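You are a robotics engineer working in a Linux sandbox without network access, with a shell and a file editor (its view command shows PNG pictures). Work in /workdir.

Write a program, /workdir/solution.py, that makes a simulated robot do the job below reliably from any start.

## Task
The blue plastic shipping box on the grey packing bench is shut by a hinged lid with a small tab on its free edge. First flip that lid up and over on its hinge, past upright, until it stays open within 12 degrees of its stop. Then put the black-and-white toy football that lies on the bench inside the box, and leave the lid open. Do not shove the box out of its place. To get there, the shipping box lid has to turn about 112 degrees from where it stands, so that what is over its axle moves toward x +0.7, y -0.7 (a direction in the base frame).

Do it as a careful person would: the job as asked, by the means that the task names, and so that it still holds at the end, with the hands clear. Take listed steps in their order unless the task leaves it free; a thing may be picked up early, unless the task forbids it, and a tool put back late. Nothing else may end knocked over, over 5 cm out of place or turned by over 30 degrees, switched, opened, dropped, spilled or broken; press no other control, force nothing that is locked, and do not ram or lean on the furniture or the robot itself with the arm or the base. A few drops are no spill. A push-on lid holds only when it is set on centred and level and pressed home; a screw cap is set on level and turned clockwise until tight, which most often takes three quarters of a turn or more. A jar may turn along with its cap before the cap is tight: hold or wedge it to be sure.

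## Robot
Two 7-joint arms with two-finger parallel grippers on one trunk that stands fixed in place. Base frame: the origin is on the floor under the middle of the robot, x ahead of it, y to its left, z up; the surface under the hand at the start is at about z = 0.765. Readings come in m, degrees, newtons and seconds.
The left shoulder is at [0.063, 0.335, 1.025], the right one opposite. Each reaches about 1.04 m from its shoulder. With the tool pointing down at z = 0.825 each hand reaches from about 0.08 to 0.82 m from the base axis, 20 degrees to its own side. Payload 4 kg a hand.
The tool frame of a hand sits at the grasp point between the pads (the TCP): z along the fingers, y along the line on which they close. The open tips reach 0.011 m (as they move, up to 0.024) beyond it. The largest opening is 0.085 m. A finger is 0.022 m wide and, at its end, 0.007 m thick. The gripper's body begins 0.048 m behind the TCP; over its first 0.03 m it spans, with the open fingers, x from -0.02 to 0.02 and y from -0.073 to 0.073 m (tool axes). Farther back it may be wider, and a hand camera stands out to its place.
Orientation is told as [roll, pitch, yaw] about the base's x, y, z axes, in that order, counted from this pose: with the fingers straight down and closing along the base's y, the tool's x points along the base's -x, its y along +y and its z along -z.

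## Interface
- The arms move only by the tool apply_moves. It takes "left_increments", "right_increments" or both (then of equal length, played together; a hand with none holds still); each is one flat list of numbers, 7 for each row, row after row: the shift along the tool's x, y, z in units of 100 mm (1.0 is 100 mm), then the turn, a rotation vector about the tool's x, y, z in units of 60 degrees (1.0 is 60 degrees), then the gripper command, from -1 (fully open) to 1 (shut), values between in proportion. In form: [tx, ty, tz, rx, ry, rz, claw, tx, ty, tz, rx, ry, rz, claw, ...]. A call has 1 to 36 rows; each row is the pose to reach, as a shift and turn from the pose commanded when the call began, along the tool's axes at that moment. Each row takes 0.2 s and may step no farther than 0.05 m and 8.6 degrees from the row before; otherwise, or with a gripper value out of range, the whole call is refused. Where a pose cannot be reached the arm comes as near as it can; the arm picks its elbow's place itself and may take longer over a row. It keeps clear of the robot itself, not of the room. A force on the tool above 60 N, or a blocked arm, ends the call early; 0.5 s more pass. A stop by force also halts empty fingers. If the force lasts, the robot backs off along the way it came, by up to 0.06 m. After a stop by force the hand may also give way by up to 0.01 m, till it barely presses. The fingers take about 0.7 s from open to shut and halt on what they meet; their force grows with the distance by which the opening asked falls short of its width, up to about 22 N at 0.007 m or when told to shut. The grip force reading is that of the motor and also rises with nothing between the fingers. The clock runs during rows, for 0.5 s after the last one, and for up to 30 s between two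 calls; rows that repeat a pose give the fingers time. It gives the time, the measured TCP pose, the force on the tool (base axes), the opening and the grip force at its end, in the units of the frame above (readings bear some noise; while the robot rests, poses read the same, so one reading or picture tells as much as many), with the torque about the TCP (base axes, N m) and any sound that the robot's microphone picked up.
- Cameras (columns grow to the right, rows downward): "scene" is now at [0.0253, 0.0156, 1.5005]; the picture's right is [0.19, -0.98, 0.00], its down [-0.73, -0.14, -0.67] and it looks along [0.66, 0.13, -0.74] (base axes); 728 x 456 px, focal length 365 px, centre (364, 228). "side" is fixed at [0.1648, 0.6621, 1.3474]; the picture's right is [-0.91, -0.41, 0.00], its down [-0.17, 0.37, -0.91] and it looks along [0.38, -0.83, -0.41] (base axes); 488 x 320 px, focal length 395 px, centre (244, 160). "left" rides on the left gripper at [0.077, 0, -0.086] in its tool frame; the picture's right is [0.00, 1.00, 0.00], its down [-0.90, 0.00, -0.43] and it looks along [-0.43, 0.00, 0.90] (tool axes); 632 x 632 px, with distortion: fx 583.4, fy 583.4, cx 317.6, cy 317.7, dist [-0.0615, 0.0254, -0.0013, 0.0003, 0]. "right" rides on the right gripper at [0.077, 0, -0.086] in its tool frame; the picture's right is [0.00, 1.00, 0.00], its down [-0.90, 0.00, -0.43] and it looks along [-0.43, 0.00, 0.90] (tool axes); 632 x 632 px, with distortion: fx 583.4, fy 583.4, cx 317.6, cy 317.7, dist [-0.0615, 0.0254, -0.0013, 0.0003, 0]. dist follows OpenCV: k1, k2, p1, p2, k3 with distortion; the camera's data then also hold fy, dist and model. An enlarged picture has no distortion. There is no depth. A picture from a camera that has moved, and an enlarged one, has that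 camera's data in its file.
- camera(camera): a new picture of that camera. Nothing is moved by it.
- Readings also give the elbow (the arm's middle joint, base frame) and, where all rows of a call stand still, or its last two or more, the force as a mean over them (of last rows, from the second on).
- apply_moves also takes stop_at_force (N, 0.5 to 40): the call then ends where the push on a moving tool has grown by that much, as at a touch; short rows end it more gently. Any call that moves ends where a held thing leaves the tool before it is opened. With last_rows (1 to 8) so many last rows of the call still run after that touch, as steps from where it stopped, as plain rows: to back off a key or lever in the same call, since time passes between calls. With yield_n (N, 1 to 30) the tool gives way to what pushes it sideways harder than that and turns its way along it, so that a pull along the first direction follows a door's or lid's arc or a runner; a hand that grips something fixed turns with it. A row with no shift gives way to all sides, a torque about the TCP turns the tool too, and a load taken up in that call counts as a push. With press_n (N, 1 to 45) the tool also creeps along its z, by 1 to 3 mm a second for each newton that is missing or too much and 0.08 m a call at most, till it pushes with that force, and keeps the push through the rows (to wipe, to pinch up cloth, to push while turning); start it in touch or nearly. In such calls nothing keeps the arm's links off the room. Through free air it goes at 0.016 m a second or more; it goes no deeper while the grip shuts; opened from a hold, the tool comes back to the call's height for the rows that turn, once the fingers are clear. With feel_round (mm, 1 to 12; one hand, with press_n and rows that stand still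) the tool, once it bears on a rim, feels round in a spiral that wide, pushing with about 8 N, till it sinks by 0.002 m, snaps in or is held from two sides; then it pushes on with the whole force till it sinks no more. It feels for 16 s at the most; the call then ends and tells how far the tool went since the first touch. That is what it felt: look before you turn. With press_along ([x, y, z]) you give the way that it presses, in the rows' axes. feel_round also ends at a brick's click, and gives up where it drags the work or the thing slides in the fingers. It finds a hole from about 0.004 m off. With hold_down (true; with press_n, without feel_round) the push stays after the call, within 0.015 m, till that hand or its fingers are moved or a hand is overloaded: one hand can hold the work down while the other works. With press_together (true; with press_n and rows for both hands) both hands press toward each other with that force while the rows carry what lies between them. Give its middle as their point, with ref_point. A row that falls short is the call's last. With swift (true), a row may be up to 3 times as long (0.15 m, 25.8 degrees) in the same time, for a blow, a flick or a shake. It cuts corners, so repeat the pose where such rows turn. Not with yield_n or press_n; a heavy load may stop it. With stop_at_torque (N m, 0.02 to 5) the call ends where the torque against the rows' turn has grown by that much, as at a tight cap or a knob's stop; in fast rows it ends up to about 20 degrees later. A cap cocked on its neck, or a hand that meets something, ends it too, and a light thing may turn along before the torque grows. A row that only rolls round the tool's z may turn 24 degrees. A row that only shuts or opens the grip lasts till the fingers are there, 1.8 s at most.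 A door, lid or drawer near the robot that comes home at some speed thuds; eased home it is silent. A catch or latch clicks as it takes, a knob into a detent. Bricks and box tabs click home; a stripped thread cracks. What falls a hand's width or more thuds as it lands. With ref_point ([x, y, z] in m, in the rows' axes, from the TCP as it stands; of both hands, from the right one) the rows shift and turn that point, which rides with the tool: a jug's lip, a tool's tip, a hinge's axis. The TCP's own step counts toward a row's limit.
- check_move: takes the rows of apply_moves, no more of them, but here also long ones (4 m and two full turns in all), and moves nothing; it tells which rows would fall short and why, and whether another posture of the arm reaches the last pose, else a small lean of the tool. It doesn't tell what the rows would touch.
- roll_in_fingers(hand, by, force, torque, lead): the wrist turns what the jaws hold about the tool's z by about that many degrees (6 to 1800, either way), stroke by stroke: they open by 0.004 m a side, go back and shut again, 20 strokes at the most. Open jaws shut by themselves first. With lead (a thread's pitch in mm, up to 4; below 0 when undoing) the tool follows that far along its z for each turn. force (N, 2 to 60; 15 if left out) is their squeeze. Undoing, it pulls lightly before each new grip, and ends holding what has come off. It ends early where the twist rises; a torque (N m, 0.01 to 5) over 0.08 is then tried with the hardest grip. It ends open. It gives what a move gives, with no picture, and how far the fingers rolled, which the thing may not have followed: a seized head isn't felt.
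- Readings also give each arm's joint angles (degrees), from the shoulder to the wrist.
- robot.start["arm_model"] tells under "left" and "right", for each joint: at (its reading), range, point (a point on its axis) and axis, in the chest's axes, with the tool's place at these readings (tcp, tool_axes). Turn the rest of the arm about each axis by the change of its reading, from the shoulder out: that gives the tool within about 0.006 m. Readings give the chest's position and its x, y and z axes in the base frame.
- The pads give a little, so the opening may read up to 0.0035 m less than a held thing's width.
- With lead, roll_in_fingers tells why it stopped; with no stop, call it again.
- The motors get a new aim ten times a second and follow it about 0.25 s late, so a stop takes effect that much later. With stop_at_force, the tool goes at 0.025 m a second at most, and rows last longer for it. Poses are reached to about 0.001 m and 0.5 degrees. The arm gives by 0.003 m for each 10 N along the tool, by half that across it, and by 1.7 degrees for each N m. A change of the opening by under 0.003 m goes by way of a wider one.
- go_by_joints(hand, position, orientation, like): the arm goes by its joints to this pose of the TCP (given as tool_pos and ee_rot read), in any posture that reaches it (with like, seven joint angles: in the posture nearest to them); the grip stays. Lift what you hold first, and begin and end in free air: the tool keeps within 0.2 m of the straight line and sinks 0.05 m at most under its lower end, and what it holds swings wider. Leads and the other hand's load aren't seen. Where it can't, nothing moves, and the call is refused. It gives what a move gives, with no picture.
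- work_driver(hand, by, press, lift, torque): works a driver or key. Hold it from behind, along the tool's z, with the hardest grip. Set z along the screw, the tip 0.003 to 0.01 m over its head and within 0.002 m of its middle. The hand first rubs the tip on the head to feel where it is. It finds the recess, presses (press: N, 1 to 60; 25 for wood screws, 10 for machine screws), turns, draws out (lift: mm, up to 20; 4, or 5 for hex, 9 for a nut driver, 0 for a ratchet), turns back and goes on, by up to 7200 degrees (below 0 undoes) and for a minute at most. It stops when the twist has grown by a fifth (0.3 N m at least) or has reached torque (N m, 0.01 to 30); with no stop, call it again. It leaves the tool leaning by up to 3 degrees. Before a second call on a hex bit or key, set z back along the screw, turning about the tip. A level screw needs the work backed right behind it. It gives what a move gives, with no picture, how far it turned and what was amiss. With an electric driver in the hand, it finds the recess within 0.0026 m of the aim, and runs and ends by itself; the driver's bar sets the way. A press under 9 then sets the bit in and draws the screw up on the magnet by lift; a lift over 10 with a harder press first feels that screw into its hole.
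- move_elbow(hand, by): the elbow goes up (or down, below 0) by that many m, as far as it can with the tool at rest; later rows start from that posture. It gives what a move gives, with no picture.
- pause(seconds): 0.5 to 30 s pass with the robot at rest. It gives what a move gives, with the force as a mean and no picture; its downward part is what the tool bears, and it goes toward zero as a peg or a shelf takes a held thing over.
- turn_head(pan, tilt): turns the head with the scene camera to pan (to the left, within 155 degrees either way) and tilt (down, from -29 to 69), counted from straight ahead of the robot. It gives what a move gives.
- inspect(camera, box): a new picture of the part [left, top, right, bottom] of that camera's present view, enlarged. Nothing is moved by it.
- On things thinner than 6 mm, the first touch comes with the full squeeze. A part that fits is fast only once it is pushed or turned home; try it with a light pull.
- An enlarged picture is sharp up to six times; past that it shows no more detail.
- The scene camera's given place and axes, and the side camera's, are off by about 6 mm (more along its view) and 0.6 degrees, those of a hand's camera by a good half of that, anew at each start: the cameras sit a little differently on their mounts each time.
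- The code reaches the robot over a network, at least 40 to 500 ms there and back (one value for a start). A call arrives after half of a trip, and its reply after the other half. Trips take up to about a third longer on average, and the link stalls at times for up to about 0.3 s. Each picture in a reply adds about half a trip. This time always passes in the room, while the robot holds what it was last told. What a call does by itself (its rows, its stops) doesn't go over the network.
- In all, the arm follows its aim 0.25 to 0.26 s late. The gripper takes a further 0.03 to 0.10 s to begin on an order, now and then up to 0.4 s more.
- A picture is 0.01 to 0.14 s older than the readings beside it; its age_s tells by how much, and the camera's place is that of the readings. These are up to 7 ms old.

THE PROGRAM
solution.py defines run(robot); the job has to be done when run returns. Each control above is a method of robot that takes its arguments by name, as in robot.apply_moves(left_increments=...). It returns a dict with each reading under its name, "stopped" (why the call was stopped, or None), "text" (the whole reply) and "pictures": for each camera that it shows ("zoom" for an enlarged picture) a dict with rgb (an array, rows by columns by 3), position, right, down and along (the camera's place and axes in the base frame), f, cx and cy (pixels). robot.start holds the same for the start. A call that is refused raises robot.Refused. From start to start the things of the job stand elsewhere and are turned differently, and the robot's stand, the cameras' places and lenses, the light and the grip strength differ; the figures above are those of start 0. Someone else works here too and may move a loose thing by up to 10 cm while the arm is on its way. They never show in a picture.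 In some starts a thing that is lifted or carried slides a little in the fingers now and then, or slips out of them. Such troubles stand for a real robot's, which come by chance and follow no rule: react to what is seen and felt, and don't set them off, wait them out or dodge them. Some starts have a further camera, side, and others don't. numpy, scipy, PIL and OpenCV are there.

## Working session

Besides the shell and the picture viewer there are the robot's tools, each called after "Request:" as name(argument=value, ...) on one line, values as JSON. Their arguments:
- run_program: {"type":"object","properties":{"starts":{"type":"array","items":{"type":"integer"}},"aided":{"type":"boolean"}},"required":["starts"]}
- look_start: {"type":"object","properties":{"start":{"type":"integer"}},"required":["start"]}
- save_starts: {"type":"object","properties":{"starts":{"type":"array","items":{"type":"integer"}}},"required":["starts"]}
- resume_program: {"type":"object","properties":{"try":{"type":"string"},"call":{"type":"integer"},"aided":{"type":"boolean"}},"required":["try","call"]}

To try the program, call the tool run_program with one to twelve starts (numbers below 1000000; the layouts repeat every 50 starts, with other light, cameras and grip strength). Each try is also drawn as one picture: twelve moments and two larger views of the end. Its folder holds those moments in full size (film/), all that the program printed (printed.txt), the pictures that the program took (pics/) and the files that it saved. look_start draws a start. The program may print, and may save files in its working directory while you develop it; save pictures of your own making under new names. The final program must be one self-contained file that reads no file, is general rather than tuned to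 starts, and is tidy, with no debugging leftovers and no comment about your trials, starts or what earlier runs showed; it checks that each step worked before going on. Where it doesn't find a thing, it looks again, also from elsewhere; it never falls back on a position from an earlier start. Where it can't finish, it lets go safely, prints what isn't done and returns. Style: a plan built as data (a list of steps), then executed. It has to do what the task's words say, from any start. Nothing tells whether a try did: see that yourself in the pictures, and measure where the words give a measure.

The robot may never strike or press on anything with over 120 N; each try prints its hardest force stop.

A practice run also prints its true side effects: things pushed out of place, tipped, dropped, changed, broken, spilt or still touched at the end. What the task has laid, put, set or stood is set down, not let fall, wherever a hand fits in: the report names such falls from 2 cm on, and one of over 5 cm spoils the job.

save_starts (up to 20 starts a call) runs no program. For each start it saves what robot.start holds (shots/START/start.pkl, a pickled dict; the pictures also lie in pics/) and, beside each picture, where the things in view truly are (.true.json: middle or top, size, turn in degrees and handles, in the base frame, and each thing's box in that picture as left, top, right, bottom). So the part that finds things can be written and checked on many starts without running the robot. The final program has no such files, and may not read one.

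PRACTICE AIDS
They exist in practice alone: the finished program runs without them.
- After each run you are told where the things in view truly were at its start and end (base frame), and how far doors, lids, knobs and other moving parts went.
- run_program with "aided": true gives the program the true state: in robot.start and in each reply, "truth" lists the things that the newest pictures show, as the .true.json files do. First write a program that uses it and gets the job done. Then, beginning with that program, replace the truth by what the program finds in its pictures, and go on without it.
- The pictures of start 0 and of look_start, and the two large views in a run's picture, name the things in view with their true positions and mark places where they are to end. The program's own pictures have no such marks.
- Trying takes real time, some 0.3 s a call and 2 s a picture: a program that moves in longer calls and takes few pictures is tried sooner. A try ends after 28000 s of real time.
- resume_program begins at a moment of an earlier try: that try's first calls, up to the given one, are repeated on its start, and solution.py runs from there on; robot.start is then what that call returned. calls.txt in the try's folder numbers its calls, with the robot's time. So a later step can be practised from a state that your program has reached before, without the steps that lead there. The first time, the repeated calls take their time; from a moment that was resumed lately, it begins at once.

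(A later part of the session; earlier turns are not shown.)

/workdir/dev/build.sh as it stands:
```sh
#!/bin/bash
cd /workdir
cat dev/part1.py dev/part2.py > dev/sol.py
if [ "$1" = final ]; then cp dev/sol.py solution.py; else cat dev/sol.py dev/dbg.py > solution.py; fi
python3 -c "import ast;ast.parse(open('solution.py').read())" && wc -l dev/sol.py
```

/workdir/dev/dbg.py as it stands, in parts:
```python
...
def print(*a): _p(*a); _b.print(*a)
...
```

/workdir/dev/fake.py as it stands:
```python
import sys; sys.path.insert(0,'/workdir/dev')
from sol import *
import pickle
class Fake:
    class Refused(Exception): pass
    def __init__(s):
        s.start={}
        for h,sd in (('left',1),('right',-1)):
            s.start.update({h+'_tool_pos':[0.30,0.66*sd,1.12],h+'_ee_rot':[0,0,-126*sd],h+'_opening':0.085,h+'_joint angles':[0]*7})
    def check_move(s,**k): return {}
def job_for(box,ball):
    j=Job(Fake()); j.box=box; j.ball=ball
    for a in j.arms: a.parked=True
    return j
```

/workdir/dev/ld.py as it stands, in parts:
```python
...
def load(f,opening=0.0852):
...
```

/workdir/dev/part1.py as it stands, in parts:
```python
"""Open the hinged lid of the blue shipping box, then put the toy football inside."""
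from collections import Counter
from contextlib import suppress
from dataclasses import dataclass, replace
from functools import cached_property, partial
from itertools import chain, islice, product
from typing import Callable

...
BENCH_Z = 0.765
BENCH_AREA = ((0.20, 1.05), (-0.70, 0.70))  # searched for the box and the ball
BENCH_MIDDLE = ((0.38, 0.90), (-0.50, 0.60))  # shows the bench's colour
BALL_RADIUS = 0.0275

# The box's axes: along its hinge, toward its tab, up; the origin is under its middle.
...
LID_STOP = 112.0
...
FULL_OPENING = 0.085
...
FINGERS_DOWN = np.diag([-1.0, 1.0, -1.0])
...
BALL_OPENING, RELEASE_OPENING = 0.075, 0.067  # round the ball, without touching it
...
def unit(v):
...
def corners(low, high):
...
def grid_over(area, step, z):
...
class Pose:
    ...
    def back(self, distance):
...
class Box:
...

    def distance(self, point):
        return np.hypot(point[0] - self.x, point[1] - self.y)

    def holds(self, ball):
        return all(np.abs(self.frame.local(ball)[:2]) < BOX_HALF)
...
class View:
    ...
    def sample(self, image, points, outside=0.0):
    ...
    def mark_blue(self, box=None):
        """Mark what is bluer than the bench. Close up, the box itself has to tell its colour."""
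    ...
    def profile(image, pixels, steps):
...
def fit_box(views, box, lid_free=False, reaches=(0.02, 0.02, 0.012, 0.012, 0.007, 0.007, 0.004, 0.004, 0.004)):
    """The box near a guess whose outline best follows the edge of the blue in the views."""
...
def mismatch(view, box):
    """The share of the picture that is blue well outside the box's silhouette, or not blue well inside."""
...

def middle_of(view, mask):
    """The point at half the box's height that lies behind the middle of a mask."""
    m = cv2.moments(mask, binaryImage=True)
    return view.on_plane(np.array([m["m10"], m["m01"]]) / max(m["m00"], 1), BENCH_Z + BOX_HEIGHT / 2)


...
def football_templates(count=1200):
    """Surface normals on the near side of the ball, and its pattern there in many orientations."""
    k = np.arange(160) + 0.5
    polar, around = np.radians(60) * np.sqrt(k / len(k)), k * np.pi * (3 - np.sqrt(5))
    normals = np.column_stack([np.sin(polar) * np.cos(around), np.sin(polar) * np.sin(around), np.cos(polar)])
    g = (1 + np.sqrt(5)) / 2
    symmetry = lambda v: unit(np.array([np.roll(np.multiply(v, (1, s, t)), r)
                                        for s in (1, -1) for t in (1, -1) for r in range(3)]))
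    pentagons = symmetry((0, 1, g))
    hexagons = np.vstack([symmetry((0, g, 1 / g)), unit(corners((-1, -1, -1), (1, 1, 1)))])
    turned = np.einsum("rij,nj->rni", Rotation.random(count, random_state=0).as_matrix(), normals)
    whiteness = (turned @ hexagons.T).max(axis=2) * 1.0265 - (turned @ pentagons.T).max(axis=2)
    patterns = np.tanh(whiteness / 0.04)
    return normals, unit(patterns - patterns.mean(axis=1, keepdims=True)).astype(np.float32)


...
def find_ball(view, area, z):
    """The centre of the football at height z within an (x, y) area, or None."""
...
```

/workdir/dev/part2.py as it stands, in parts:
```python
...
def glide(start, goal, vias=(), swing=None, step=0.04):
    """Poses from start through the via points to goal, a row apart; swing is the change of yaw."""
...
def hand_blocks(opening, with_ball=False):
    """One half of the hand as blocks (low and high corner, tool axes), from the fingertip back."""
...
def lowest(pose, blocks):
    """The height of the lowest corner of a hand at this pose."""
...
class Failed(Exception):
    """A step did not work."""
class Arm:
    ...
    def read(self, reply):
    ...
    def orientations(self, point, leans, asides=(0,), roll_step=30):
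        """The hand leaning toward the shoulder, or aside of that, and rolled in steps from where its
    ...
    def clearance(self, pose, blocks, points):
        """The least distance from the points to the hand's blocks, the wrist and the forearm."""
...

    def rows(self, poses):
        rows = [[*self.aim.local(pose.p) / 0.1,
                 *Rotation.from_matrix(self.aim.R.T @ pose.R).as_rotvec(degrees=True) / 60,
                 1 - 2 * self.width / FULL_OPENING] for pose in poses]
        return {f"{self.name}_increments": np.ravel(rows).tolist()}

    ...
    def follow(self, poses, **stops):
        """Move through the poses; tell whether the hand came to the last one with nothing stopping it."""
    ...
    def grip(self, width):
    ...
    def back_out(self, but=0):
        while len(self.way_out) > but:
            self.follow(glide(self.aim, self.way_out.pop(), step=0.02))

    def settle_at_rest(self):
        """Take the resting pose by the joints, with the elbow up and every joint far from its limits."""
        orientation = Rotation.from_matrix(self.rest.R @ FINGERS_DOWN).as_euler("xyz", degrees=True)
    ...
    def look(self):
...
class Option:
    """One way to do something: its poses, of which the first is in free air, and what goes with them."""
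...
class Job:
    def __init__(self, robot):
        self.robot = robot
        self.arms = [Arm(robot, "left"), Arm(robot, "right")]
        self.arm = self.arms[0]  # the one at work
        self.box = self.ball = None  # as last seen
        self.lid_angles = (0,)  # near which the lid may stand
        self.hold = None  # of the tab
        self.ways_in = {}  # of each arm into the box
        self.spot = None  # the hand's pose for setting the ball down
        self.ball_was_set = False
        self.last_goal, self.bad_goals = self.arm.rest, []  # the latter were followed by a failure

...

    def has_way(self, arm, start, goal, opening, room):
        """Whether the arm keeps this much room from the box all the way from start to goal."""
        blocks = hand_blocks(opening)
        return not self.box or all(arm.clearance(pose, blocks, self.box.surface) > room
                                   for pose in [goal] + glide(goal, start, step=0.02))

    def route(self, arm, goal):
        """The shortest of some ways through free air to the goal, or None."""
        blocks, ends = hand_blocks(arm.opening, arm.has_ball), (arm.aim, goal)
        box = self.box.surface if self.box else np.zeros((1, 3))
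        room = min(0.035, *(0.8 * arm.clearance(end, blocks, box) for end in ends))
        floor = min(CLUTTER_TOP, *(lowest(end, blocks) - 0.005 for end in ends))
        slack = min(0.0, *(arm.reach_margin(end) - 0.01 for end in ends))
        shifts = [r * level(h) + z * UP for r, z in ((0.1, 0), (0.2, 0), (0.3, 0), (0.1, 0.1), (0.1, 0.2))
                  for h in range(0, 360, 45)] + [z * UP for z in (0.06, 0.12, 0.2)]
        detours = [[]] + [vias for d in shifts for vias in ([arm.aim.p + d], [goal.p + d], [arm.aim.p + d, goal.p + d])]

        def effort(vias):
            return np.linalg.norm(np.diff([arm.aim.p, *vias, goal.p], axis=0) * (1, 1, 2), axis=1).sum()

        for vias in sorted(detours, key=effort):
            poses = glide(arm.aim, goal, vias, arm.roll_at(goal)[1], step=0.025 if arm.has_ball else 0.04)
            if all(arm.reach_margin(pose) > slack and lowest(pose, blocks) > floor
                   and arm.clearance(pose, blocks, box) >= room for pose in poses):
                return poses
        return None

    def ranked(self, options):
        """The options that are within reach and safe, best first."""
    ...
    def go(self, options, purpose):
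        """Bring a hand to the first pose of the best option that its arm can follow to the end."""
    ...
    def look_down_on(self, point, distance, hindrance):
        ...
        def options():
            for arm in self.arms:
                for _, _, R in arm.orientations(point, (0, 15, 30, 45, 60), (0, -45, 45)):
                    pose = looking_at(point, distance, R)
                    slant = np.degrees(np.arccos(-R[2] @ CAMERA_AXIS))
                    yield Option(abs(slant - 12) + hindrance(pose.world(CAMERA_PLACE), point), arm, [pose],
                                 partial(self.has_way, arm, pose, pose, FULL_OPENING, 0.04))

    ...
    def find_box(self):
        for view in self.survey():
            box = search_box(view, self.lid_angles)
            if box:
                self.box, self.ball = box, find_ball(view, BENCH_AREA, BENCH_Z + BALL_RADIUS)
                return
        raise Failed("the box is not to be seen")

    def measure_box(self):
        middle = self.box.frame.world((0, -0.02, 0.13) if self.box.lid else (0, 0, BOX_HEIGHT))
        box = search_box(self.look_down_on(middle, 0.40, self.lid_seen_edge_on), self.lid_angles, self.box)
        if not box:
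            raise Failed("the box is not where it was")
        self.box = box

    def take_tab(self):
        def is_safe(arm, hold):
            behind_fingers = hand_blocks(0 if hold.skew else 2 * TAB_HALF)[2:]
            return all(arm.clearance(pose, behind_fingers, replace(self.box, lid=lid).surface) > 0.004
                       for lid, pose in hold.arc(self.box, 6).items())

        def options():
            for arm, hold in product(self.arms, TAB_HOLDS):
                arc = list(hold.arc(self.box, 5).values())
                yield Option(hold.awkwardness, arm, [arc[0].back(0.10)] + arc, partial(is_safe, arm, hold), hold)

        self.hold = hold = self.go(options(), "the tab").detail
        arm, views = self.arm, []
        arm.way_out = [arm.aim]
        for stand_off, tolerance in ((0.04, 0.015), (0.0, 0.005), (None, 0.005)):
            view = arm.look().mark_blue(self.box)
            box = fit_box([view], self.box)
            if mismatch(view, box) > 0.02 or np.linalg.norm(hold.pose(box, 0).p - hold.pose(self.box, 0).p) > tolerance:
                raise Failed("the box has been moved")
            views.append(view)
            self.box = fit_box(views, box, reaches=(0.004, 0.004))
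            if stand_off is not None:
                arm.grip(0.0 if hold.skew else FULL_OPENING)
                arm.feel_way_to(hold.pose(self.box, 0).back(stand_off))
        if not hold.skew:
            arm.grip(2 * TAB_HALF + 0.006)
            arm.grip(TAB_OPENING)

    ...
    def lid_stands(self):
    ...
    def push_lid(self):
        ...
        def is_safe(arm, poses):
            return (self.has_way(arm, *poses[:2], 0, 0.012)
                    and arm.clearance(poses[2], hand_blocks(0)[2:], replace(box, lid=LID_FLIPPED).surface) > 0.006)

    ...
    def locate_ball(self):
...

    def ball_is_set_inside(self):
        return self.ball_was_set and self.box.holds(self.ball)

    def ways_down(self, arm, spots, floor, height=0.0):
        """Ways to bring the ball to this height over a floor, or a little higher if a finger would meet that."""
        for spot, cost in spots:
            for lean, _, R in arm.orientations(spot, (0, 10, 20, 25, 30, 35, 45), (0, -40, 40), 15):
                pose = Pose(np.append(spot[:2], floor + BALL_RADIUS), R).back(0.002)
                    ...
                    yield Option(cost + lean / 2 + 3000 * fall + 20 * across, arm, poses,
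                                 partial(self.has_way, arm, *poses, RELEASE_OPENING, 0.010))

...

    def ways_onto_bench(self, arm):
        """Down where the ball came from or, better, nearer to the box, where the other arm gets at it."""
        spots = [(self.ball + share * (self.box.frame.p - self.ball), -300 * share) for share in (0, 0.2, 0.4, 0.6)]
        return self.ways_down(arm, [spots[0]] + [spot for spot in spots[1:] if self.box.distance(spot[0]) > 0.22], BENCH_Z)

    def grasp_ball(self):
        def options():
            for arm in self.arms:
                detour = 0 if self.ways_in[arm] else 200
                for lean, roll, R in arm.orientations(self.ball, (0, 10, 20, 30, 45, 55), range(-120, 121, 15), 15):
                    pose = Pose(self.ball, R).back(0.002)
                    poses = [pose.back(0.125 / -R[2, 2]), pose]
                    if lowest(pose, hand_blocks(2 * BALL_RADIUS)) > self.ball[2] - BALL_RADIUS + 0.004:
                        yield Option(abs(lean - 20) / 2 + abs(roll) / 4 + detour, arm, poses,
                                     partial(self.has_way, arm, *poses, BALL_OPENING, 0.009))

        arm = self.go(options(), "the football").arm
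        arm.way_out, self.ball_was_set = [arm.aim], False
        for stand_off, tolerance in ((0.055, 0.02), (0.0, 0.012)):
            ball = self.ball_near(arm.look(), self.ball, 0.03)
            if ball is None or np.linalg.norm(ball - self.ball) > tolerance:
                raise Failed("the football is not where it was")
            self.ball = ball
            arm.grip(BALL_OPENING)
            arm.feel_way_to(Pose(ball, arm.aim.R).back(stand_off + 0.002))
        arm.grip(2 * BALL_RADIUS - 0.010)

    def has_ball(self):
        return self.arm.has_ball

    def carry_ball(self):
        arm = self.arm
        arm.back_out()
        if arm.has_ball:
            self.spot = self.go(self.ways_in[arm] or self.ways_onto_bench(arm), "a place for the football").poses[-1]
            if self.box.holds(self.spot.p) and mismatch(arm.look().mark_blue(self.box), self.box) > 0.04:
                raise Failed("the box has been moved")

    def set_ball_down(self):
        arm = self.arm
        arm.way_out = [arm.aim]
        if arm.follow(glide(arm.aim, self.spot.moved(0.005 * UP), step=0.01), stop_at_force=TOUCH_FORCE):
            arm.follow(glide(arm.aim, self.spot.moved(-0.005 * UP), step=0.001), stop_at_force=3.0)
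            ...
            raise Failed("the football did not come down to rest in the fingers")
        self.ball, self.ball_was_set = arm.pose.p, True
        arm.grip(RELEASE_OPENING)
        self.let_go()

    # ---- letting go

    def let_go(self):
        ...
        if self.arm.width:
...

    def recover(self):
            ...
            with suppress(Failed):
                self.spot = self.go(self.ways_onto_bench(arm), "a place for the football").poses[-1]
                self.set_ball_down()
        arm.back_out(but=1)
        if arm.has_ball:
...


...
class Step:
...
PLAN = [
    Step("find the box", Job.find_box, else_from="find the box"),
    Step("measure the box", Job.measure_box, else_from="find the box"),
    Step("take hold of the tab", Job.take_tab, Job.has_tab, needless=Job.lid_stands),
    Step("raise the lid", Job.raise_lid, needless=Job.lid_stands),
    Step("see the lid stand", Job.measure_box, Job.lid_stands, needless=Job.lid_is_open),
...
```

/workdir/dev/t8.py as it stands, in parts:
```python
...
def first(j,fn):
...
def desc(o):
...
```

View /workdir/m1.png

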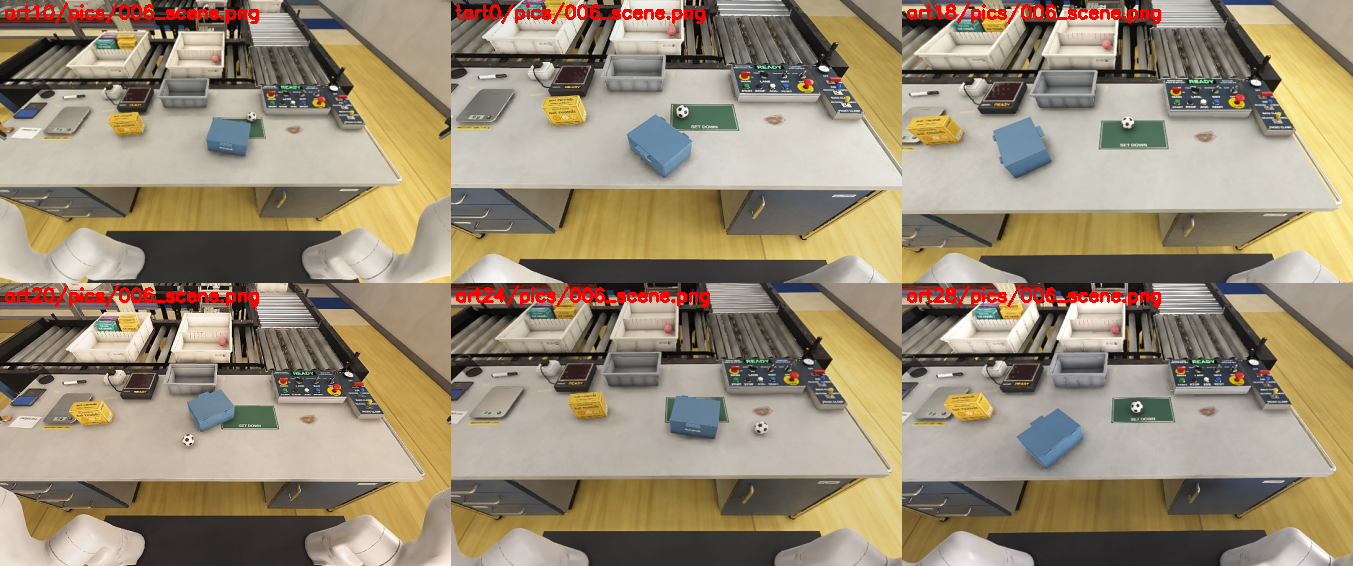

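```bash
cd /workdir/dev && python3 - <<'EOF'
s=open('part1.py').read()
s=s.replace('''BALL_RADIUS = 0.0275
''','''BOTH_HANDS_AREA = ((0.44, 0.71), (-0.32, 0.33))  # either hand reaches down here
BALL_RADIUS = 0.0275
''',1)
s=s.replace('''    def distance(self, point):
        return np.hypot(point[0] - self.x, point[1] - self.y)
''','''    def distance(self, point):
        """From the nearest part of the box, as seen from above."""
        return np.linalg.norm((self.surface - point)[:, :2], axis=1).min()
''')
s=s.replace('''def middle_of(view, mask):''','''def clutter_near(view, spot):
    """How much the picture's colour varies on the bench round a spot."""
    around = spot + grid_over([(-0.08, 0.081)] * 2, 0.008, 0)
    colours = [view.sample(channel, around, np.nan) for channel in view.rgb.transpose(2, 0, 1)]
    return np.nan_to_num(np.log(np.add(colours, 4)).std(axis=1).max(), nan=1.0)


def middle_of(view, mask):''')
open('part1.py','w').write(s)

s=open('part2.py').read()
# has_way moves to Arm
old=s[s.index("    def has_way(self, arm"):s.index("    def route(self")]
s=s.replace(old,"")
s=s.replace('''    def rows(self, poses):''','''    def has_way(self, box, start, goal, opening, room):
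        """Whether the arm keeps this much room from the box all the way from start to goal."""
        blocks = hand_blocks(opening)
        return not box or all(self.clearance(pose, blocks, box.surface) > room
                              for pose in [goal] + glide(goal, start, step=0.02))

    def rows(self, poses):''')
s=s.replace("partial(self.has_way, arm, pose, pose, FULL_OPENING, 0.04)","partial(arm.has_way, self.box, pose, pose, FULL_OPENING, 0.04)")
s=s.replace("self.has_way(arm, *poses[:2], 0, 0.012)","arm.has_way(box, *poses[:2], 0, 0.012)")
s=s.replace("partial(self.has_way, arm, *poses, RELEASE_OPENING, 0.010)","partial(arm.has_way, self.box, *poses, RELEASE_OPENING, 0.010)")
s=s.replace('''        self.box = self.ball = None  # as last seen
''','''        self.overview = None  # a picture of the bench
        self.box = self.ball = None  # as last seen
''')
s=s.replace('''        self.ball_was_set = False
''','',1)
s=s.replace('''                self.box, self.ball = box, find_ball(view, BENCH_AREA, BENCH_Z + BALL_RADIUS)
''','''                self.overview, self.box = view, box
                self.ball = find_ball(view, BENCH_AREA, BENCH_Z + BALL_RADIUS)
''')
s=s.replace('''    def ball_is_set_inside(self):
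        return self.ball_was_set and self.box.holds(self.ball)
''','''    def ball_is_inside(self):
        return self.box.holds(self.ball)
''')
s=s.replace("ball_is_set_inside","ball_is_inside")
old=s[s.index("    def ways_onto_bench(self, arm):"):s.index("        for stand_off, tolerance in ((0.055")]
new='''    def ways_onto_bench(self, arm):
        """Down on a bare spot that both hands reach, away from the box and its lid, or where the ball came from."""
        opened = replace(self.box, lid=LID_STOP)
        spots = [(spot, 500 * clutter_near(self.overview, spot) + 100 * abs(spot[1]))
                 for spot in grid_over(BOTH_HANDS_AREA, 0.04, BENCH_Z) if opened.distance(spot) > 0.11]
        return self.ways_down(arm, sorted(spots, key=lambda pair: pair[1])[:4] + [(self.ball, 300)], BENCH_Z)

    def ways_to_ball(self, box, room):
        for arm in self.arms:
            detour = 0 if self.ways_in[arm] else 200
            for lean, roll, R in arm.orientations(self.ball, (0, 10, 20, 30, 45, 55), range(-120, 121, 15), 15):
                pose = Pose(self.ball, R).back(0.002)
                poses = [pose.back(0.125 / -R[2, 2]), pose]
                if lowest(pose, hand_blocks(2 * BALL_RADIUS)) > self.ball[2] - BALL_RADIUS + 0.004:
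                    yield Option(abs(lean - 20) / 2 + abs(roll) / 4 + detour, arm, poses,
                                 partial(arm.has_way, box, *poses, BALL_OPENING, room))

    def ball_stays_in_reach(self):
        """Whether a hand will still get at the ball once the lid is open."""
        return self.ball is not None and any(self.ranked(self.ways_to_ball(replace(self.box, lid=LID_STOP), 0.022)))

    def clear_way_for_lid(self):
        self.locate_ball()
        if not self.ball_stays_in_reach():
            self.grasp_ball()
            self.put_ball_on_bench()

    def grasp_ball(self):
        arm = self.go(self.ways_to_ball(self.box, 0.009), "the football").arm
        arm.way_out = [arm.aim]
'''
s=s.replace(old,new)
old=s[s.index("        arm.grip(2 * BALL_RADIUS - 0.010)"):s.index("    def set_ball_down")]
new='''        arm.grip(2 * BALL_RADIUS - 0.010)
        if arm.has_ball:
            arm.back_out()
        if not arm.has_ball:
            raise Failed("the football is not in the fingers")

    def has_ball(self):
        return self.arm.has_ball

    def carry_ball(self):
        """Take the ball over the box or, if only the other arm gets into that, over a spot on the bench."""
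        arm = self.arm
        self.spot = self.go(self.ways_in[arm] or self.ways_onto_bench(arm), "a place for the football").poses[-1]
        if self.box.holds(self.spot.p) and mismatch(arm.look().mark_blue(self.box), self.box) > 0.04:
            raise Failed("the box is not where it was")

'''
s=s.replace(old,new)
s=s.replace("        self.ball, self.ball_was_set = arm.pose.p, True\n","        self.ball = arm.pose.p\n")
s=s.replace('''    # ---- letting go
''','''    def put_ball_on_bench(self):
        self.spot = self.go(self.ways_onto_bench(self.arm), "a place for the football").poses[-1]
        self.set_ball_down()

    # ---- letting go
''')
s=s.replace('''                self.spot = self.go(self.ways_onto_bench(arm), "a place for the football").poses[-1]
                self.set_ball_down()
''','''                self.put_ball_on_bench()
''')
s=s.replace("self.ways_in = {}  # of each arm into the box","self.ways_in = {arm: [] for arm in self.arms}  # into the box")
s=s.replace('''    Step("take hold of the tab"''','''    Step("move the football out of the lid's way", Job.clear_way_for_lid,
         needless=lambda job: job.lid_stands() or job.ball_stays_in_reach()),
    Step("take hold of the tab"''')
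s=s.replace('''    Step("grasp the football", Job.grasp_ball, Job.has_ball, "find the football", Job.ball_is_inside),''','''    Step("pick the football up", Job.grasp_ball, else_from="find the football", needless=Job.ball_is_inside),''')
s=s.replace("((0.04, 0.015), (0.0, 0.005), (None, 0.005))","((0.04, 0.015), (0.0, 0.008), (None, 0.012))")
s=s.replace('''                raise Failed("the box has been moved")
            views.append(view)
            self.box = fit_box(views, box, reaches=(0.004, 0.004))
            if stand_off is not None:
''','''                raise Failed("the box is not where it was")
            if stand_off is not None:
                views.append(view)
                self.box = fit_box(views, box, reaches=(0.004, 0.004))
''')
open('part2.py','w').write(s)
EOF
./build.sh; grep -n "has_way\|ball_was_set" part2.py; cat > t21.py <<'EOF'
from ld import *
from t8 import *
import time
for run in ('020_start10','020_start0','019_start18','019_start20','019_start24','019_start28'):
    v,tb,T=load(f'../runs/{run}/cam004.pkl'); j=job_for(tb,np.append(T['toy football']['centre'][:2],0.7925)); j.overview=v
    if run=='020_start10': j.box=Box(0.631,-0.088,tb.yaw-2,0)
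    t=time.time(); r=j.ball_stays_in_reach(); t=time.time()-t
    G=grid_over(BOTH_HANDS_AREA,0.04,BENCH_Z); c=np.array([clutter_near(v,g) for g in G])
    o=[next(j.ranked(j.ways_onto_bench(a)),None) for a in j.arms]
    print(run,r,round(t,1),np.round(np.percentile(c,[0,25,50,75,100]),2),[(np.round(x.poses[-1].p,2),round(x.cost)) for x in o],desc(first(j,j.grasp_ball)))
EOF
python3 t21.py
```

```text
1067 dev/sol.py
190:    def has_way(self, box, start, goal, opening, room):
350:                                 partial(arm.has_way, self.box, pose, pose, FULL_OPENING, 0.04))
443:            return (arm.has_way(box, *poses[:2], 0, 0.012)
496:                                 partial(arm.has_way, self.box, *poses, RELEASE_OPENING, 0.010))
523:                                 partial(arm.has_way, box, *poses, BALL_OPENING, room))
020_start10 False 0.5 [0.01 0.03 0.2  0.32 0.48] [(array([0.44, 0.24, 0.79]), 32), (array([ 0.44, -0.24,  0.79]), 32)] r l10 m 47 c209   
020_start0 True 0.3 [0.01 0.12 0.27 0.35 0.48] [(array([ 0.48, -0.2 ,  0.79]), 33), (array([ 0.48, -0.2 ,  0.79]), 26)] l l20 m 53 c200   
019_start18 True 0.4 [0.01 0.07 0.21 0.38 0.47] [(array([ 0.44, -0.  ,  0.79]), 6), (array([ 0.44, -0.  ,  0.79]), 7)] l l20 m103 c200   
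019_start20 True 0.4 [0.01 0.2  0.29 0.41 0.55] [(array([ 0.44, -0.08,  0.79]), 17), (array([ 0.44, -0.12,  0.79]), 18)] l l20 m 43 c200   
019_start24 True 0.4 [0.01 0.05 0.21 0.35 0.5 ] [(array([0.44, 0.12, 0.79]), 22), (array([0.44, 0.12, 0.79]), 21)] r l20 m 55 c200   
019_start28 True 0.4 [0.01 0.02 0.23 0.35 0.55] [(array([ 0.48, -0.  ,  0.79]), 10), (array([ 0.52, -0.  ,  0.79]), 11)] l l20 m 98 c200   
```

```bash
cd /workdir/dev && python3 - <<'EOF'
s=open('part2.py').read()
s=s.replace('''        while len(self.way_out) > but:
            self.follow(glide(self.aim, self.way_out.pop(), step=0.02))
''','''        while len(self.way_out) > but:
            goal = self.way_out.pop()
            if not self.follow(glide(self.aim, goal, step=0.02)):  # as when something slips from the fingers
                self.follow(glide(self.aim, goal, step=0.02))
''')
open('part2.py','w').write(s)
EOF
./build.sh; sed -n 14,34p ../runs/020_start10/calls.txt | cut -c1-120; grep -n "Could not take" -B6 -A5 ../runs/020_start10/log.txt | cut -c1-120
```

```text
1069 dev/sol.py
14 34.7 s pause
15 34.7 s camera
16 37.2 s apply_moves
17 38.2 s pause
18 38.3 s camera
19 40.0 s apply_moves
20 40.2 s check_move
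21 42.1 s apply_moves
22 43.2 s pause
23 43.3 s camera
24 44.4 s check_move
25 46.3 s apply_moves
26 47.4 s pause
27 47.5 s camera
28 50.7 s apply_moves
29 51.7 s pause
30 51.8 s camera
31 54.2 s apply_moves
32 55.2 s pause
33 55.3 s camera
34 57.1 s apply_moves
17-    #15 camera left TRUE box(0.588,-0.026,78.5,lid -0.0) ball [0.757, -0.16, 0.792]
18-    fit Box(0.5881,-0.0265,78.5,lid 0.0) mismatch 0.0000
19-    #16 t=37.2 left 4 rows -> [0.4931, -0.0067, 0.8696] rpy [0.2, 30.0, 168.7] open 0.0853 grip 0.0 F [0.2, -0.4, -0.
20-    #18 camera left TRUE box(0.631,-0.088,78.5,lid -0.0) ball [0.757, -0.16, 0.792]
21-    fit Box(0.6432,-0.0540,75.8,lid 0.0) mismatch 0.0456
22-   box Box(0.5882,-0.0265,78.5,lid 0.0) ball [ 0.76   -0.154   0.7925] cpu 0.9
23:Could not take hold of the tab: the box has been moved.
24-    #19 t=40.0 left 5 rows -> [0.4454, 0.003, 0.9564] rpy [0.2, 30.2, 168.8] open 0.0853 grip 0.1 F [1.1, -0.3, 0.0] 
25-== measure the box t=40.0
26-    #21 t=42.1 left 6 rows -> [0.5618, 0.0509, 1.1307] rpy [16.3, 25.7, 179.5] open 0.0853 grip 0.0 F [0.4, 0.0, -0.5
27-    went to a place to look from: left cost 2 lean 30 margin 0.052 
28-    #23 camera left TRUE box(0.631,-0.088,78.5,lid -0.0) ball [0.757, -0.16, 0.792]
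```

Request:
resume_program(try="020_start10", call=21, aided=true)

```text
start 10: the program ran to its end; ended at 244 s after 112 calls; force stops 0; side effects: none; picture: runs/021_start10/film.png
truly, at the start (base frame, m): shipping box lid middle [0.585, -0.025, 0.853], turned to -0.0 degrees (shut 0.0, open 112.0); toy football middle [0.757, -0.16, 0.792], turned 147.0 degrees; shipping box middle [0.588, -0.026, 0.807], turned -101.0 degrees
truly, at the end (base frame, m): shipping box lid middle [0.742, -0.111, 0.927], turned to 112.0 degrees (shut 0.0, open 112.0); toy football middle [0.607, -0.086, 0.796], turned 79.0 degrees; shipping box middle [0.633, -0.09, 0.807], turned -101.0 degrees
truly, parts that move: shipping box lid turns from 0 (shut) to 112 (open) degrees: -0 at the start, -0 to 112 on the way, 112 at the end; start button slides from 0 (shut) to 5 (open) mm: -0 at the start, -0 to -0 on the way, -0 at the end; main switch turns from 0 (shut) to 90 (open) degrees: 90 at the start, 90 to 90 on the way, 90 at the end; stop button slides from 0 (shut) to 5 (open) mm: -0 at the start, -0 to -0 on the way, -0 at the end; jog button slides from 0 (shut) to 5 (open) mm: -0 at the start, -0 to -0 on the way, -0 at the end; lane selector turns from -60 (shut) to 60 (open) degrees: -60 at the start, -60 to -60 on the way, -60 at the end; reset button slides from 0 (shut) to 5 (open) mm: -0 at the start, -0 to -0 on the way, -0 at the end; direction selector turns from -45 (shut) to 45 (open) degrees: 45 at the start, 45 to 45 on the way, 45 at the end
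Done: the lid is open and the football lies in the box.
```

View /workdir/runs/021_start10/film.png

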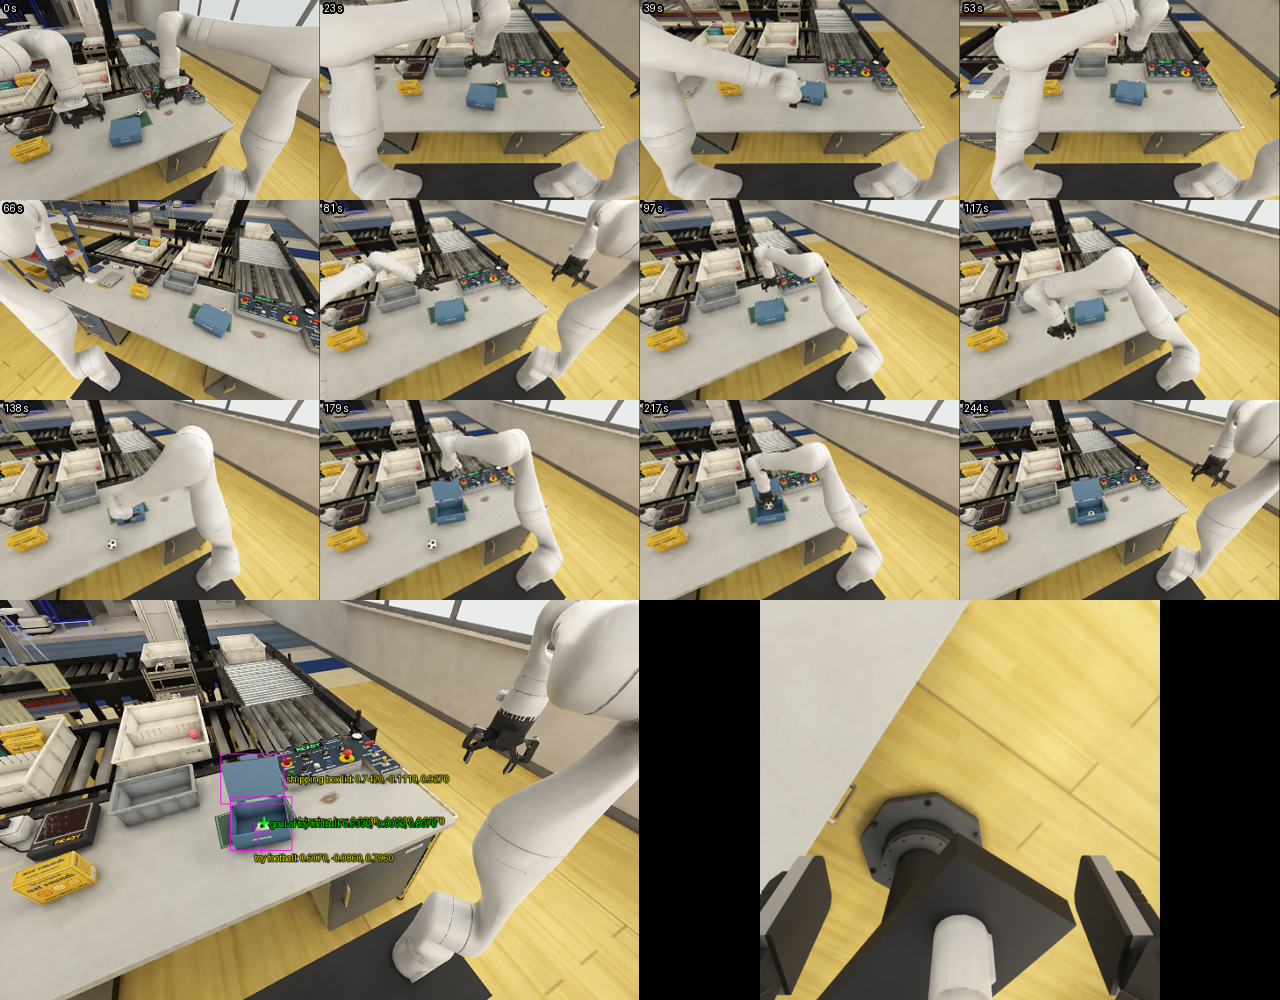

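```bash
cd /workdir && grep "==\|went\|Could\|STOP" runs/021_start10/log.txt | cut -c1-140
```

```text
== find the box t=0
== measure the box t=47.0
    went to a place to look from: left cost 4 lean 30 margin 0.061 
== move the football out of the lid's way t=54.2
    went to a place to look from: left cost 8 lean 45 margin 0.092 
    went to a place to look from: left cost 9 lean 45 margin 0.050 
    went to the football: right cost 209 lean 10 margin 0.046 
    went to a place for the football: right cost 17 lean 0 margin 0.103 
      STOP stopped in row 11 (right hand): the force on the tool changed by as much as was asked; the commanded pose now lies on the row's l
== take hold of the tab t=131.0
    went to the tab: right cost 10 lean 30 margin 0.068 TabHold(tilt=30, last_tilt=30, skew=0, end=84.0)
== raise the lid t=145.5
== see the lid stand t=161.2
    went to a place to look from: right cost 21 lean 45 margin 0.046 
== push the lid to its stop t=165.1
    went to the raised lid: right cost 15 lean 30 margin 0.066 
== see the lid stay open t=184.6
    went to a place to look from: right cost 4 lean 30 margin 0.073 
== find a way into the box t=188.0
== find the football t=188.0
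    went to a place to look from: right cost 0 lean 15 margin 0.077 
== pick the football up t=195.1
    went to the football: right cost 0 lean 20 margin 0.070 
== carry the football to the box t=212.8
    went to a place for the football: right cost 2 lean 0 margin 0.102 
== set the football down t=216.7
      STOP stopped in row 8 (right hand): the force on the tool changed by as much as was asked; the commanded pose now lies on the row's li
== see the lid still open t=230.0
    went to a place to look from: right cost 2 lean 30 margin 0.052 
== see the football lie inside t=233.4
    went to a place to look from: right cost 0 lean 15 margin 0.076 
== take the hands away t=237.5
```

```bash
cd /workdir/dev && awk 'length>120{print FILENAME":"FNR": "length": "$0}' part1.py part2.py; python3 -m pyflakes sol.py 2>&1 | head; python3 - <<'EOF'
import ast,re,collections
s=open('sol.py').read(); t=ast.parse(s)
names=set()
for n in ast.walk(t):
    if isinstance(n,(ast.FunctionDef,ast.ClassDef)): names.add(n.name)
    if isinstance(n,ast.Name) and isinstance(n.ctx,ast.Store): names.add(n.id)
    if isinstance(n,ast.alias): names.add(n.asname or n.name)
    if isinstance(n,ast.Attribute) and isinstance(n.ctx,ast.Store): names.add(n.attr)
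print([n for n in names if len(re.findall(r'\b'+n+r'\b',s))<2])
EOF
```

```text
part1.py:142: 124:         ring = [(a * s, b * side) for s in span for side in (1, -1)] + [(a * side, b * s) for s in span for side in (1, -1)]
part1.py:279: 123:     usable = (profile(shape, pixels, np.array([2.0]))[:, 0] < 0.5) & (profile(view.clear, pixels, steps).min(axis=1) > 0.9)
part2.py:147: 121:         self.pose = Pose(np.array(tool_pos), Rotation.from_euler("xyz", ee_rot, degrees=True).as_matrix() @ FINGERS_DOWN)
part2.py:242: 122:         self.read(self.robot.go_by_joints(hand=self.name, position=self.rest.p.tolist(), orientation=orientation.tolist(),
python3.13: No module named pyflakes
['run']
```

```bash
cd /workdir/dev && python3 - <<'EOF'
s=open('part1.py').read()
s=s.replace('''"""Open the hinged lid of the blue shipping box, then put the toy football inside."""
''','''"""Open the hinged lid of the blue shipping box, then put the toy football inside.

The box is found by fitting its outline to what is blue in the pictures, the ball by its pattern. Each
move is the best of many hand poses that are within reach and keep clear of the box. PLAN lists the
steps; run works through them and, where one fails, gets clear, looks again and retries.
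"""
''')
s=s.replace('''        ring = [(a * s, b * side) for s in span for side in (1, -1)] + [(a * side, b * s) for s in span for side in (1, -1)]
''','''        ring = [*product(a * span, (b, -b)), *product((a, -a), b * span)]
''')
s=s.replace('''    usable = (profile(shape, pixels, np.array([2.0]))[:, 0] < 0.5) & (profile(view.clear, pixels, steps).min(axis=1) > 0.9)
''','''    on_outline = profile(shape, pixels, np.array([2.0]))[:, 0] < 0.5
    usable = on_outline & (profile(view.clear, pixels, steps).min(axis=1) > 0.9)
''')
s=s.replace('''    g = (1 + np.sqrt(5)) / 2
    symmetry = lambda v: unit(np.array([np.roll(np.multiply(v, (1, s, t)), r)
                                        for s in (1, -1) for t in (1, -1) for r in range(3)]))
    pentagons = symmetry((0, 1, g))
    hexagons = np.vstack([symmetry((0, g, 1 / g)), unit(corners((-1, -1, -1), (1, 1, 1)))])
''','''    golden = (1 + np.sqrt(5)) / 2

    def twelve_like(a, b):
        return unit(np.array([np.roll((0, y, z), shift) for y, z, shift in product((a, -a), (b, -b), range(3))]))

    pentagons = twelve_like(1, golden)
    hexagons = np.vstack([twelve_like(golden, 1 / golden), unit(corners((-1, -1, -1), (1, 1, 1)))])
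''')
open('part1.py','w').write(s)
s=open('part2.py').read()
s=s.replace('''        self.pose = Pose(np.array(tool_pos), Rotation.from_euler("xyz", ee_rot, degrees=True).as_matrix() @ FINGERS_DOWN)
''','''        turned = Rotation.from_euler("xyz", ee_rot, degrees=True).as_matrix()
        self.pose = Pose(np.array(tool_pos), turned @ FINGERS_DOWN)
''')
s=s.replace('''        self.read(self.robot.go_by_joints(hand=self.name, position=self.rest.p.tolist(), orientation=orientation.tolist(),
                                          like=[-54, 12, 0, 77, 0, 91, 0]))
''','''        self.read(self.robot.go_by_joints(hand=self.name, position=self.rest.p.tolist(),
                                          orientation=orientation.tolist(), like=[-54, 12, 0, 77, 0, 91, 0]))
''')
open('part2.py','w').write(s)
EOF
./build.sh; python3 t21.py | head -2; sed -n '/^class Job/,$p' part2.py | sed -n '/---- the ball/,$p'
```

```text
1078 dev/sol.py
020_start10 False 0.6 [0.01 0.03 0.2  0.32 0.48] [(array([0.44, 0.24, 0.79]), 32), (array([ 0.44, -0.24,  0.79]), 32)] r l10 m 47 c209   
020_start0 True 0.5 [0.01 0.12 0.27 0.35 0.48] [(array([ 0.48, -0.2 ,  0.79]), 33), (array([ 0.48, -0.2 ,  0.79]), 26)] l l20 m 53 c200   
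    # ---- the ball

    def ball_near(self, view, point, spread):
        area = [(value - spread, value + spread) for value in point[:2]]
        return find_ball(view, area, BENCH_Z + BALL_RADIUS + WALL * self.box.holds(point))

    def locate_ball(self):
        sightings = (find_ball(view, BENCH_AREA, BENCH_Z + BALL_RADIUS) for view in self.survey())
        for guess in chain([self.ball], sightings):
            if guess is not None:
                self.ball = self.ball_near(self.look_down_on(guess, 0.36, self.box_in_the_way), guess, 0.17)
                if self.ball is not None:
                    return
        raise Failed("the football is not to be seen")

    def ball_is_inside(self):
        return self.box.holds(self.ball)

    def ways_down(self, arm, spots, floor, height=0.0):
        """Ways to bring the ball to this height over a floor, or a little higher if a finger would meet that."""
        for spot, cost in spots:
            for lean, _, R in arm.orientations(spot, (0, 10, 20, 25, 30, 35, 45), (0, -40, 40), 15):
                pose = Pose(np.append(spot[:2], floor + BALL_RADIUS), R).back(0.002)
                fall = max(height, floor + 0.002 - lowest(pose, hand_blocks(2 * BALL_RADIUS)))
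                across = abs(R[:, 1] @ self.box.frame.R[:, 1])
                for rise in (UP, R[:, 2] / R[2, 2]) if fall <= max(height, 0.015) else ():
                    poses = [pose.moved(fall * UP + (0.105 - fall) * rise), pose.moved(fall * UP)]
                    yield Option(cost + lean / 2 + 3000 * fall + 20 * across, arm, poses,
                                 partial(arm.has_way, self.box, *poses, RELEASE_OPENING, 0.010))

    def plan_placing(self):
        """Each arm's best ways into the box: down to its floor or, if no hand gets there, nearly."""
        spots = [(self.box.frame.world((x, y, 0)), 200 * abs(x)) for x, y in product((0, -0.03, 0.03), (0.01, 0.03))]
        for height in (0.0, 0.017, 0.042):
            self.ways_in = {arm: list(islice(self.ranked(self.ways_down(arm, spots, BENCH_Z + WALL, height)), 12))
                            for arm in self.arms}
            if any(self.ways_in.values()):
                return
        raise Failed("no arm reaches into the box")

    def ways_onto_bench(self, arm):
        """Down on a bare spot that both hands reach, away from the box and its lid, or where the ball came from."""
        opened = replace(self.box, lid=LID_STOP)
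        spots = [(spot, 500 * clutter_near(self.overview, spot) + 100 * abs(spot[1]))
                 for spot in grid_over(BOTH_HANDS_AREA, 0.04, BENCH_Z) if opened.distance(spot) > 0.11]
        return self.ways_down(arm, sorted(spots, key=lambda pair: pair[1])[:4] + [(self.ball, 300)], BENCH_Z)

    def ways_to_ball(self, box, room):
        for arm in self.arms:
            detour = 0 if self.ways_in[arm] else 200
            for lean, roll, R in arm.orientations(self.ball, (0, 10, 20, 30, 45, 55), range(-120, 121, 15), 15):
                pose = Pose(self.ball, R).back(0.002)
                poses = [pose.back(0.125 / -R[2, 2]), pose]
                if lowest(pose, hand_blocks(2 * BALL_RADIUS)) > self.ball[2] - BALL_RADIUS + 0.004:
                    yield Option(abs(lean - 20) / 2 + abs(roll) / 4 + detour, arm, poses,
                                 partial(arm.has_way, box, *poses, BALL_OPENING, room))

    def ball_stays_in_reach(self):
        """Whether a hand will still get at the ball once the lid is open."""
        return self.ball is not None and any(self.ranked(self.ways_to_ball(replace(self.box, lid=LID_STOP), 0.022)))

    def clear_way_for_lid(self):
        self.locate_ball()
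        if not self.ball_stays_in_reach():
            self.grasp_ball()
            self.put_ball_on_bench()

    def grasp_ball(self):
        arm = self.go(self.ways_to_ball(self.box, 0.009), "the football").arm
        arm.way_out = [arm.aim]
        for stand_off, tolerance in ((0.055, 0.02), (0.0, 0.012)):
            ball = self.ball_near(arm.look(), self.ball, 0.03)
            if ball is None or np.linalg.norm(ball - self.ball) > tolerance:
                raise Failed("the football is not where it was")
            self.ball = ball
            arm.grip(BALL_OPENING)
            arm.feel_way_to(Pose(ball, arm.aim.R).back(stand_off + 0.002))
        arm.grip(2 * BALL_RADIUS - 0.010)
        if arm.has_ball:
            arm.back_out()
        if not arm.has_ball:
            raise Failed("the football is not in the fingers")

    def has_ball(self):
        return self.arm.has_ball

    def carry_ball(self):
        """Take the ball over the box or, if only the other arm gets into that, over a spot on the bench."""
        arm = self.arm
        self.spot = self.go(self.ways_in[arm] or self.ways_onto_bench(arm), "a place for the football").poses[-1]
        if self.box.holds(self.spot.p) and mismatch(arm.look().mark_blue(self.box), self.box) > 0.04:
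            raise Failed("the box is not where it was")

    def set_ball_down(self):
        arm = self.arm
        arm.way_out = [arm.aim]
        if arm.follow(glide(arm.aim, self.spot.moved(0.005 * UP), step=0.01), stop_at_force=TOUCH_FORCE):
            arm.follow(glide(arm.aim, self.spot.moved(-0.005 * UP), step=0.001), stop_at_force=3.0)
        if not arm.has_ball or arm.pose.p[2] > self.spot.p[2] + 0.022:
            raise Failed("the football did not come down to rest in the fingers")
        self.ball = arm.pose.p
        arm.grip(RELEASE_OPENING)
        self.let_go()

    def put_ball_on_bench(self):
        self.spot = self.go(self.ways_onto_bench(self.arm), "a place for the football").poses[-1]
        self.set_ball_down()

    # ---- letting go

    def let_go(self):
        """Loosen the fingers from the tab or a resting ball, and take the hand back to free air."""
        if self.arm.width:
            self.arm.grip(max(self.arm.width, RELEASE_OPENING + 0.003))
        self.arm.back_out()
        self.arm.grip(FULL_OPENING)

    def recover(self):
        """Ease down whatever the hand still holds, and get clear."""
        arm = self.arm
        self.bad_goals.append(self.last_goal)
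        if arm.has_ball:
            arm.back_out()
            with suppress(Failed):
                self.put_ball_on_bench()
        arm.back_out(but=1)
        if arm.has_ball:
            arm.back_out()
        else:
            self.let_go()


@dataclass(frozen=True)
class Step:
    name: str
    do: Callable
    worked: Callable = lambda job: True  # beyond the checks within do, which raise Failed
    else_from: str = "measure the box"
    needless: Callable = lambda job: False


PLAN = [
    Step("find the box", Job.find_box, else_from="find the box"),
    Step("measure the box", Job.measure_box, else_from="find the box"),
    Step("move the football out of the lid's way", Job.clear_way_for_lid,
         needless=lambda job: job.lid_stands() or job.ball_stays_in_reach()),
    Step("take hold of the tab", Job.take_tab, Job.has_tab, needless=Job.lid_stands),
    Step("raise the lid", Job.raise_lid, needless=Job.lid_stands),
    Step("see the lid stand", Job.measure_box, Job.lid_stands, needless=Job.lid_is_open),
    Step("push the lid to its stop", Job.push_lid, needless=Job.lid_is_open),
    Step("see the lid stay open", Job.measure_box, Job.lid_is_open),
    Step("find a way into the box", Job.plan_placing),
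    Step("find the football", Job.locate_ball, else_from="find the football"),
    Step("pick the football up", Job.grasp_ball, else_from="find the football", needless=Job.ball_is_inside),
    Step("carry the football to the box", Job.carry_ball, Job.has_ball, needless=Job.ball_is_inside),
    Step("set the football down", Job.set_ball_down, needless=Job.ball_is_inside),
    Step("see the lid still open", Job.measure_box, Job.lid_is_open),
    Step("see the football lie inside", Job.locate_ball, Job.ball_is_inside, "find the football"),
    Step("take the hands away", Job.park_both, else_from="take the hands away"),
]


def run(robot):
    job, failures, names, index = Job(robot), Counter(), [step.name for step in PLAN], 0
    while index < len(PLAN):
        step = PLAN[index]
        try:
            if not step.needless(job):
                step.do(job)
                if not step.worked(job):
                    raise Failed("the check after it failed")
            index += 1
        except (Failed, robot.Refused) as reason:
            print(f"Could not {step.name}: {reason}.")
            failures[step.name] += 1
            try:
                job.recover()
            except (Failed, robot.Refused) as reason:
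                print(f"Could not get clear: {reason}.")
            if failures[step.name] >= TRIES:
                with suppress(Failed, robot.Refused):
                    job.park_both()
                print("Not done: " + ", ".join(names[index:]) + ".")
                return
            index = names.index(step.else_from)
    print("Done: the lid is open and the football lies in the box.")
```

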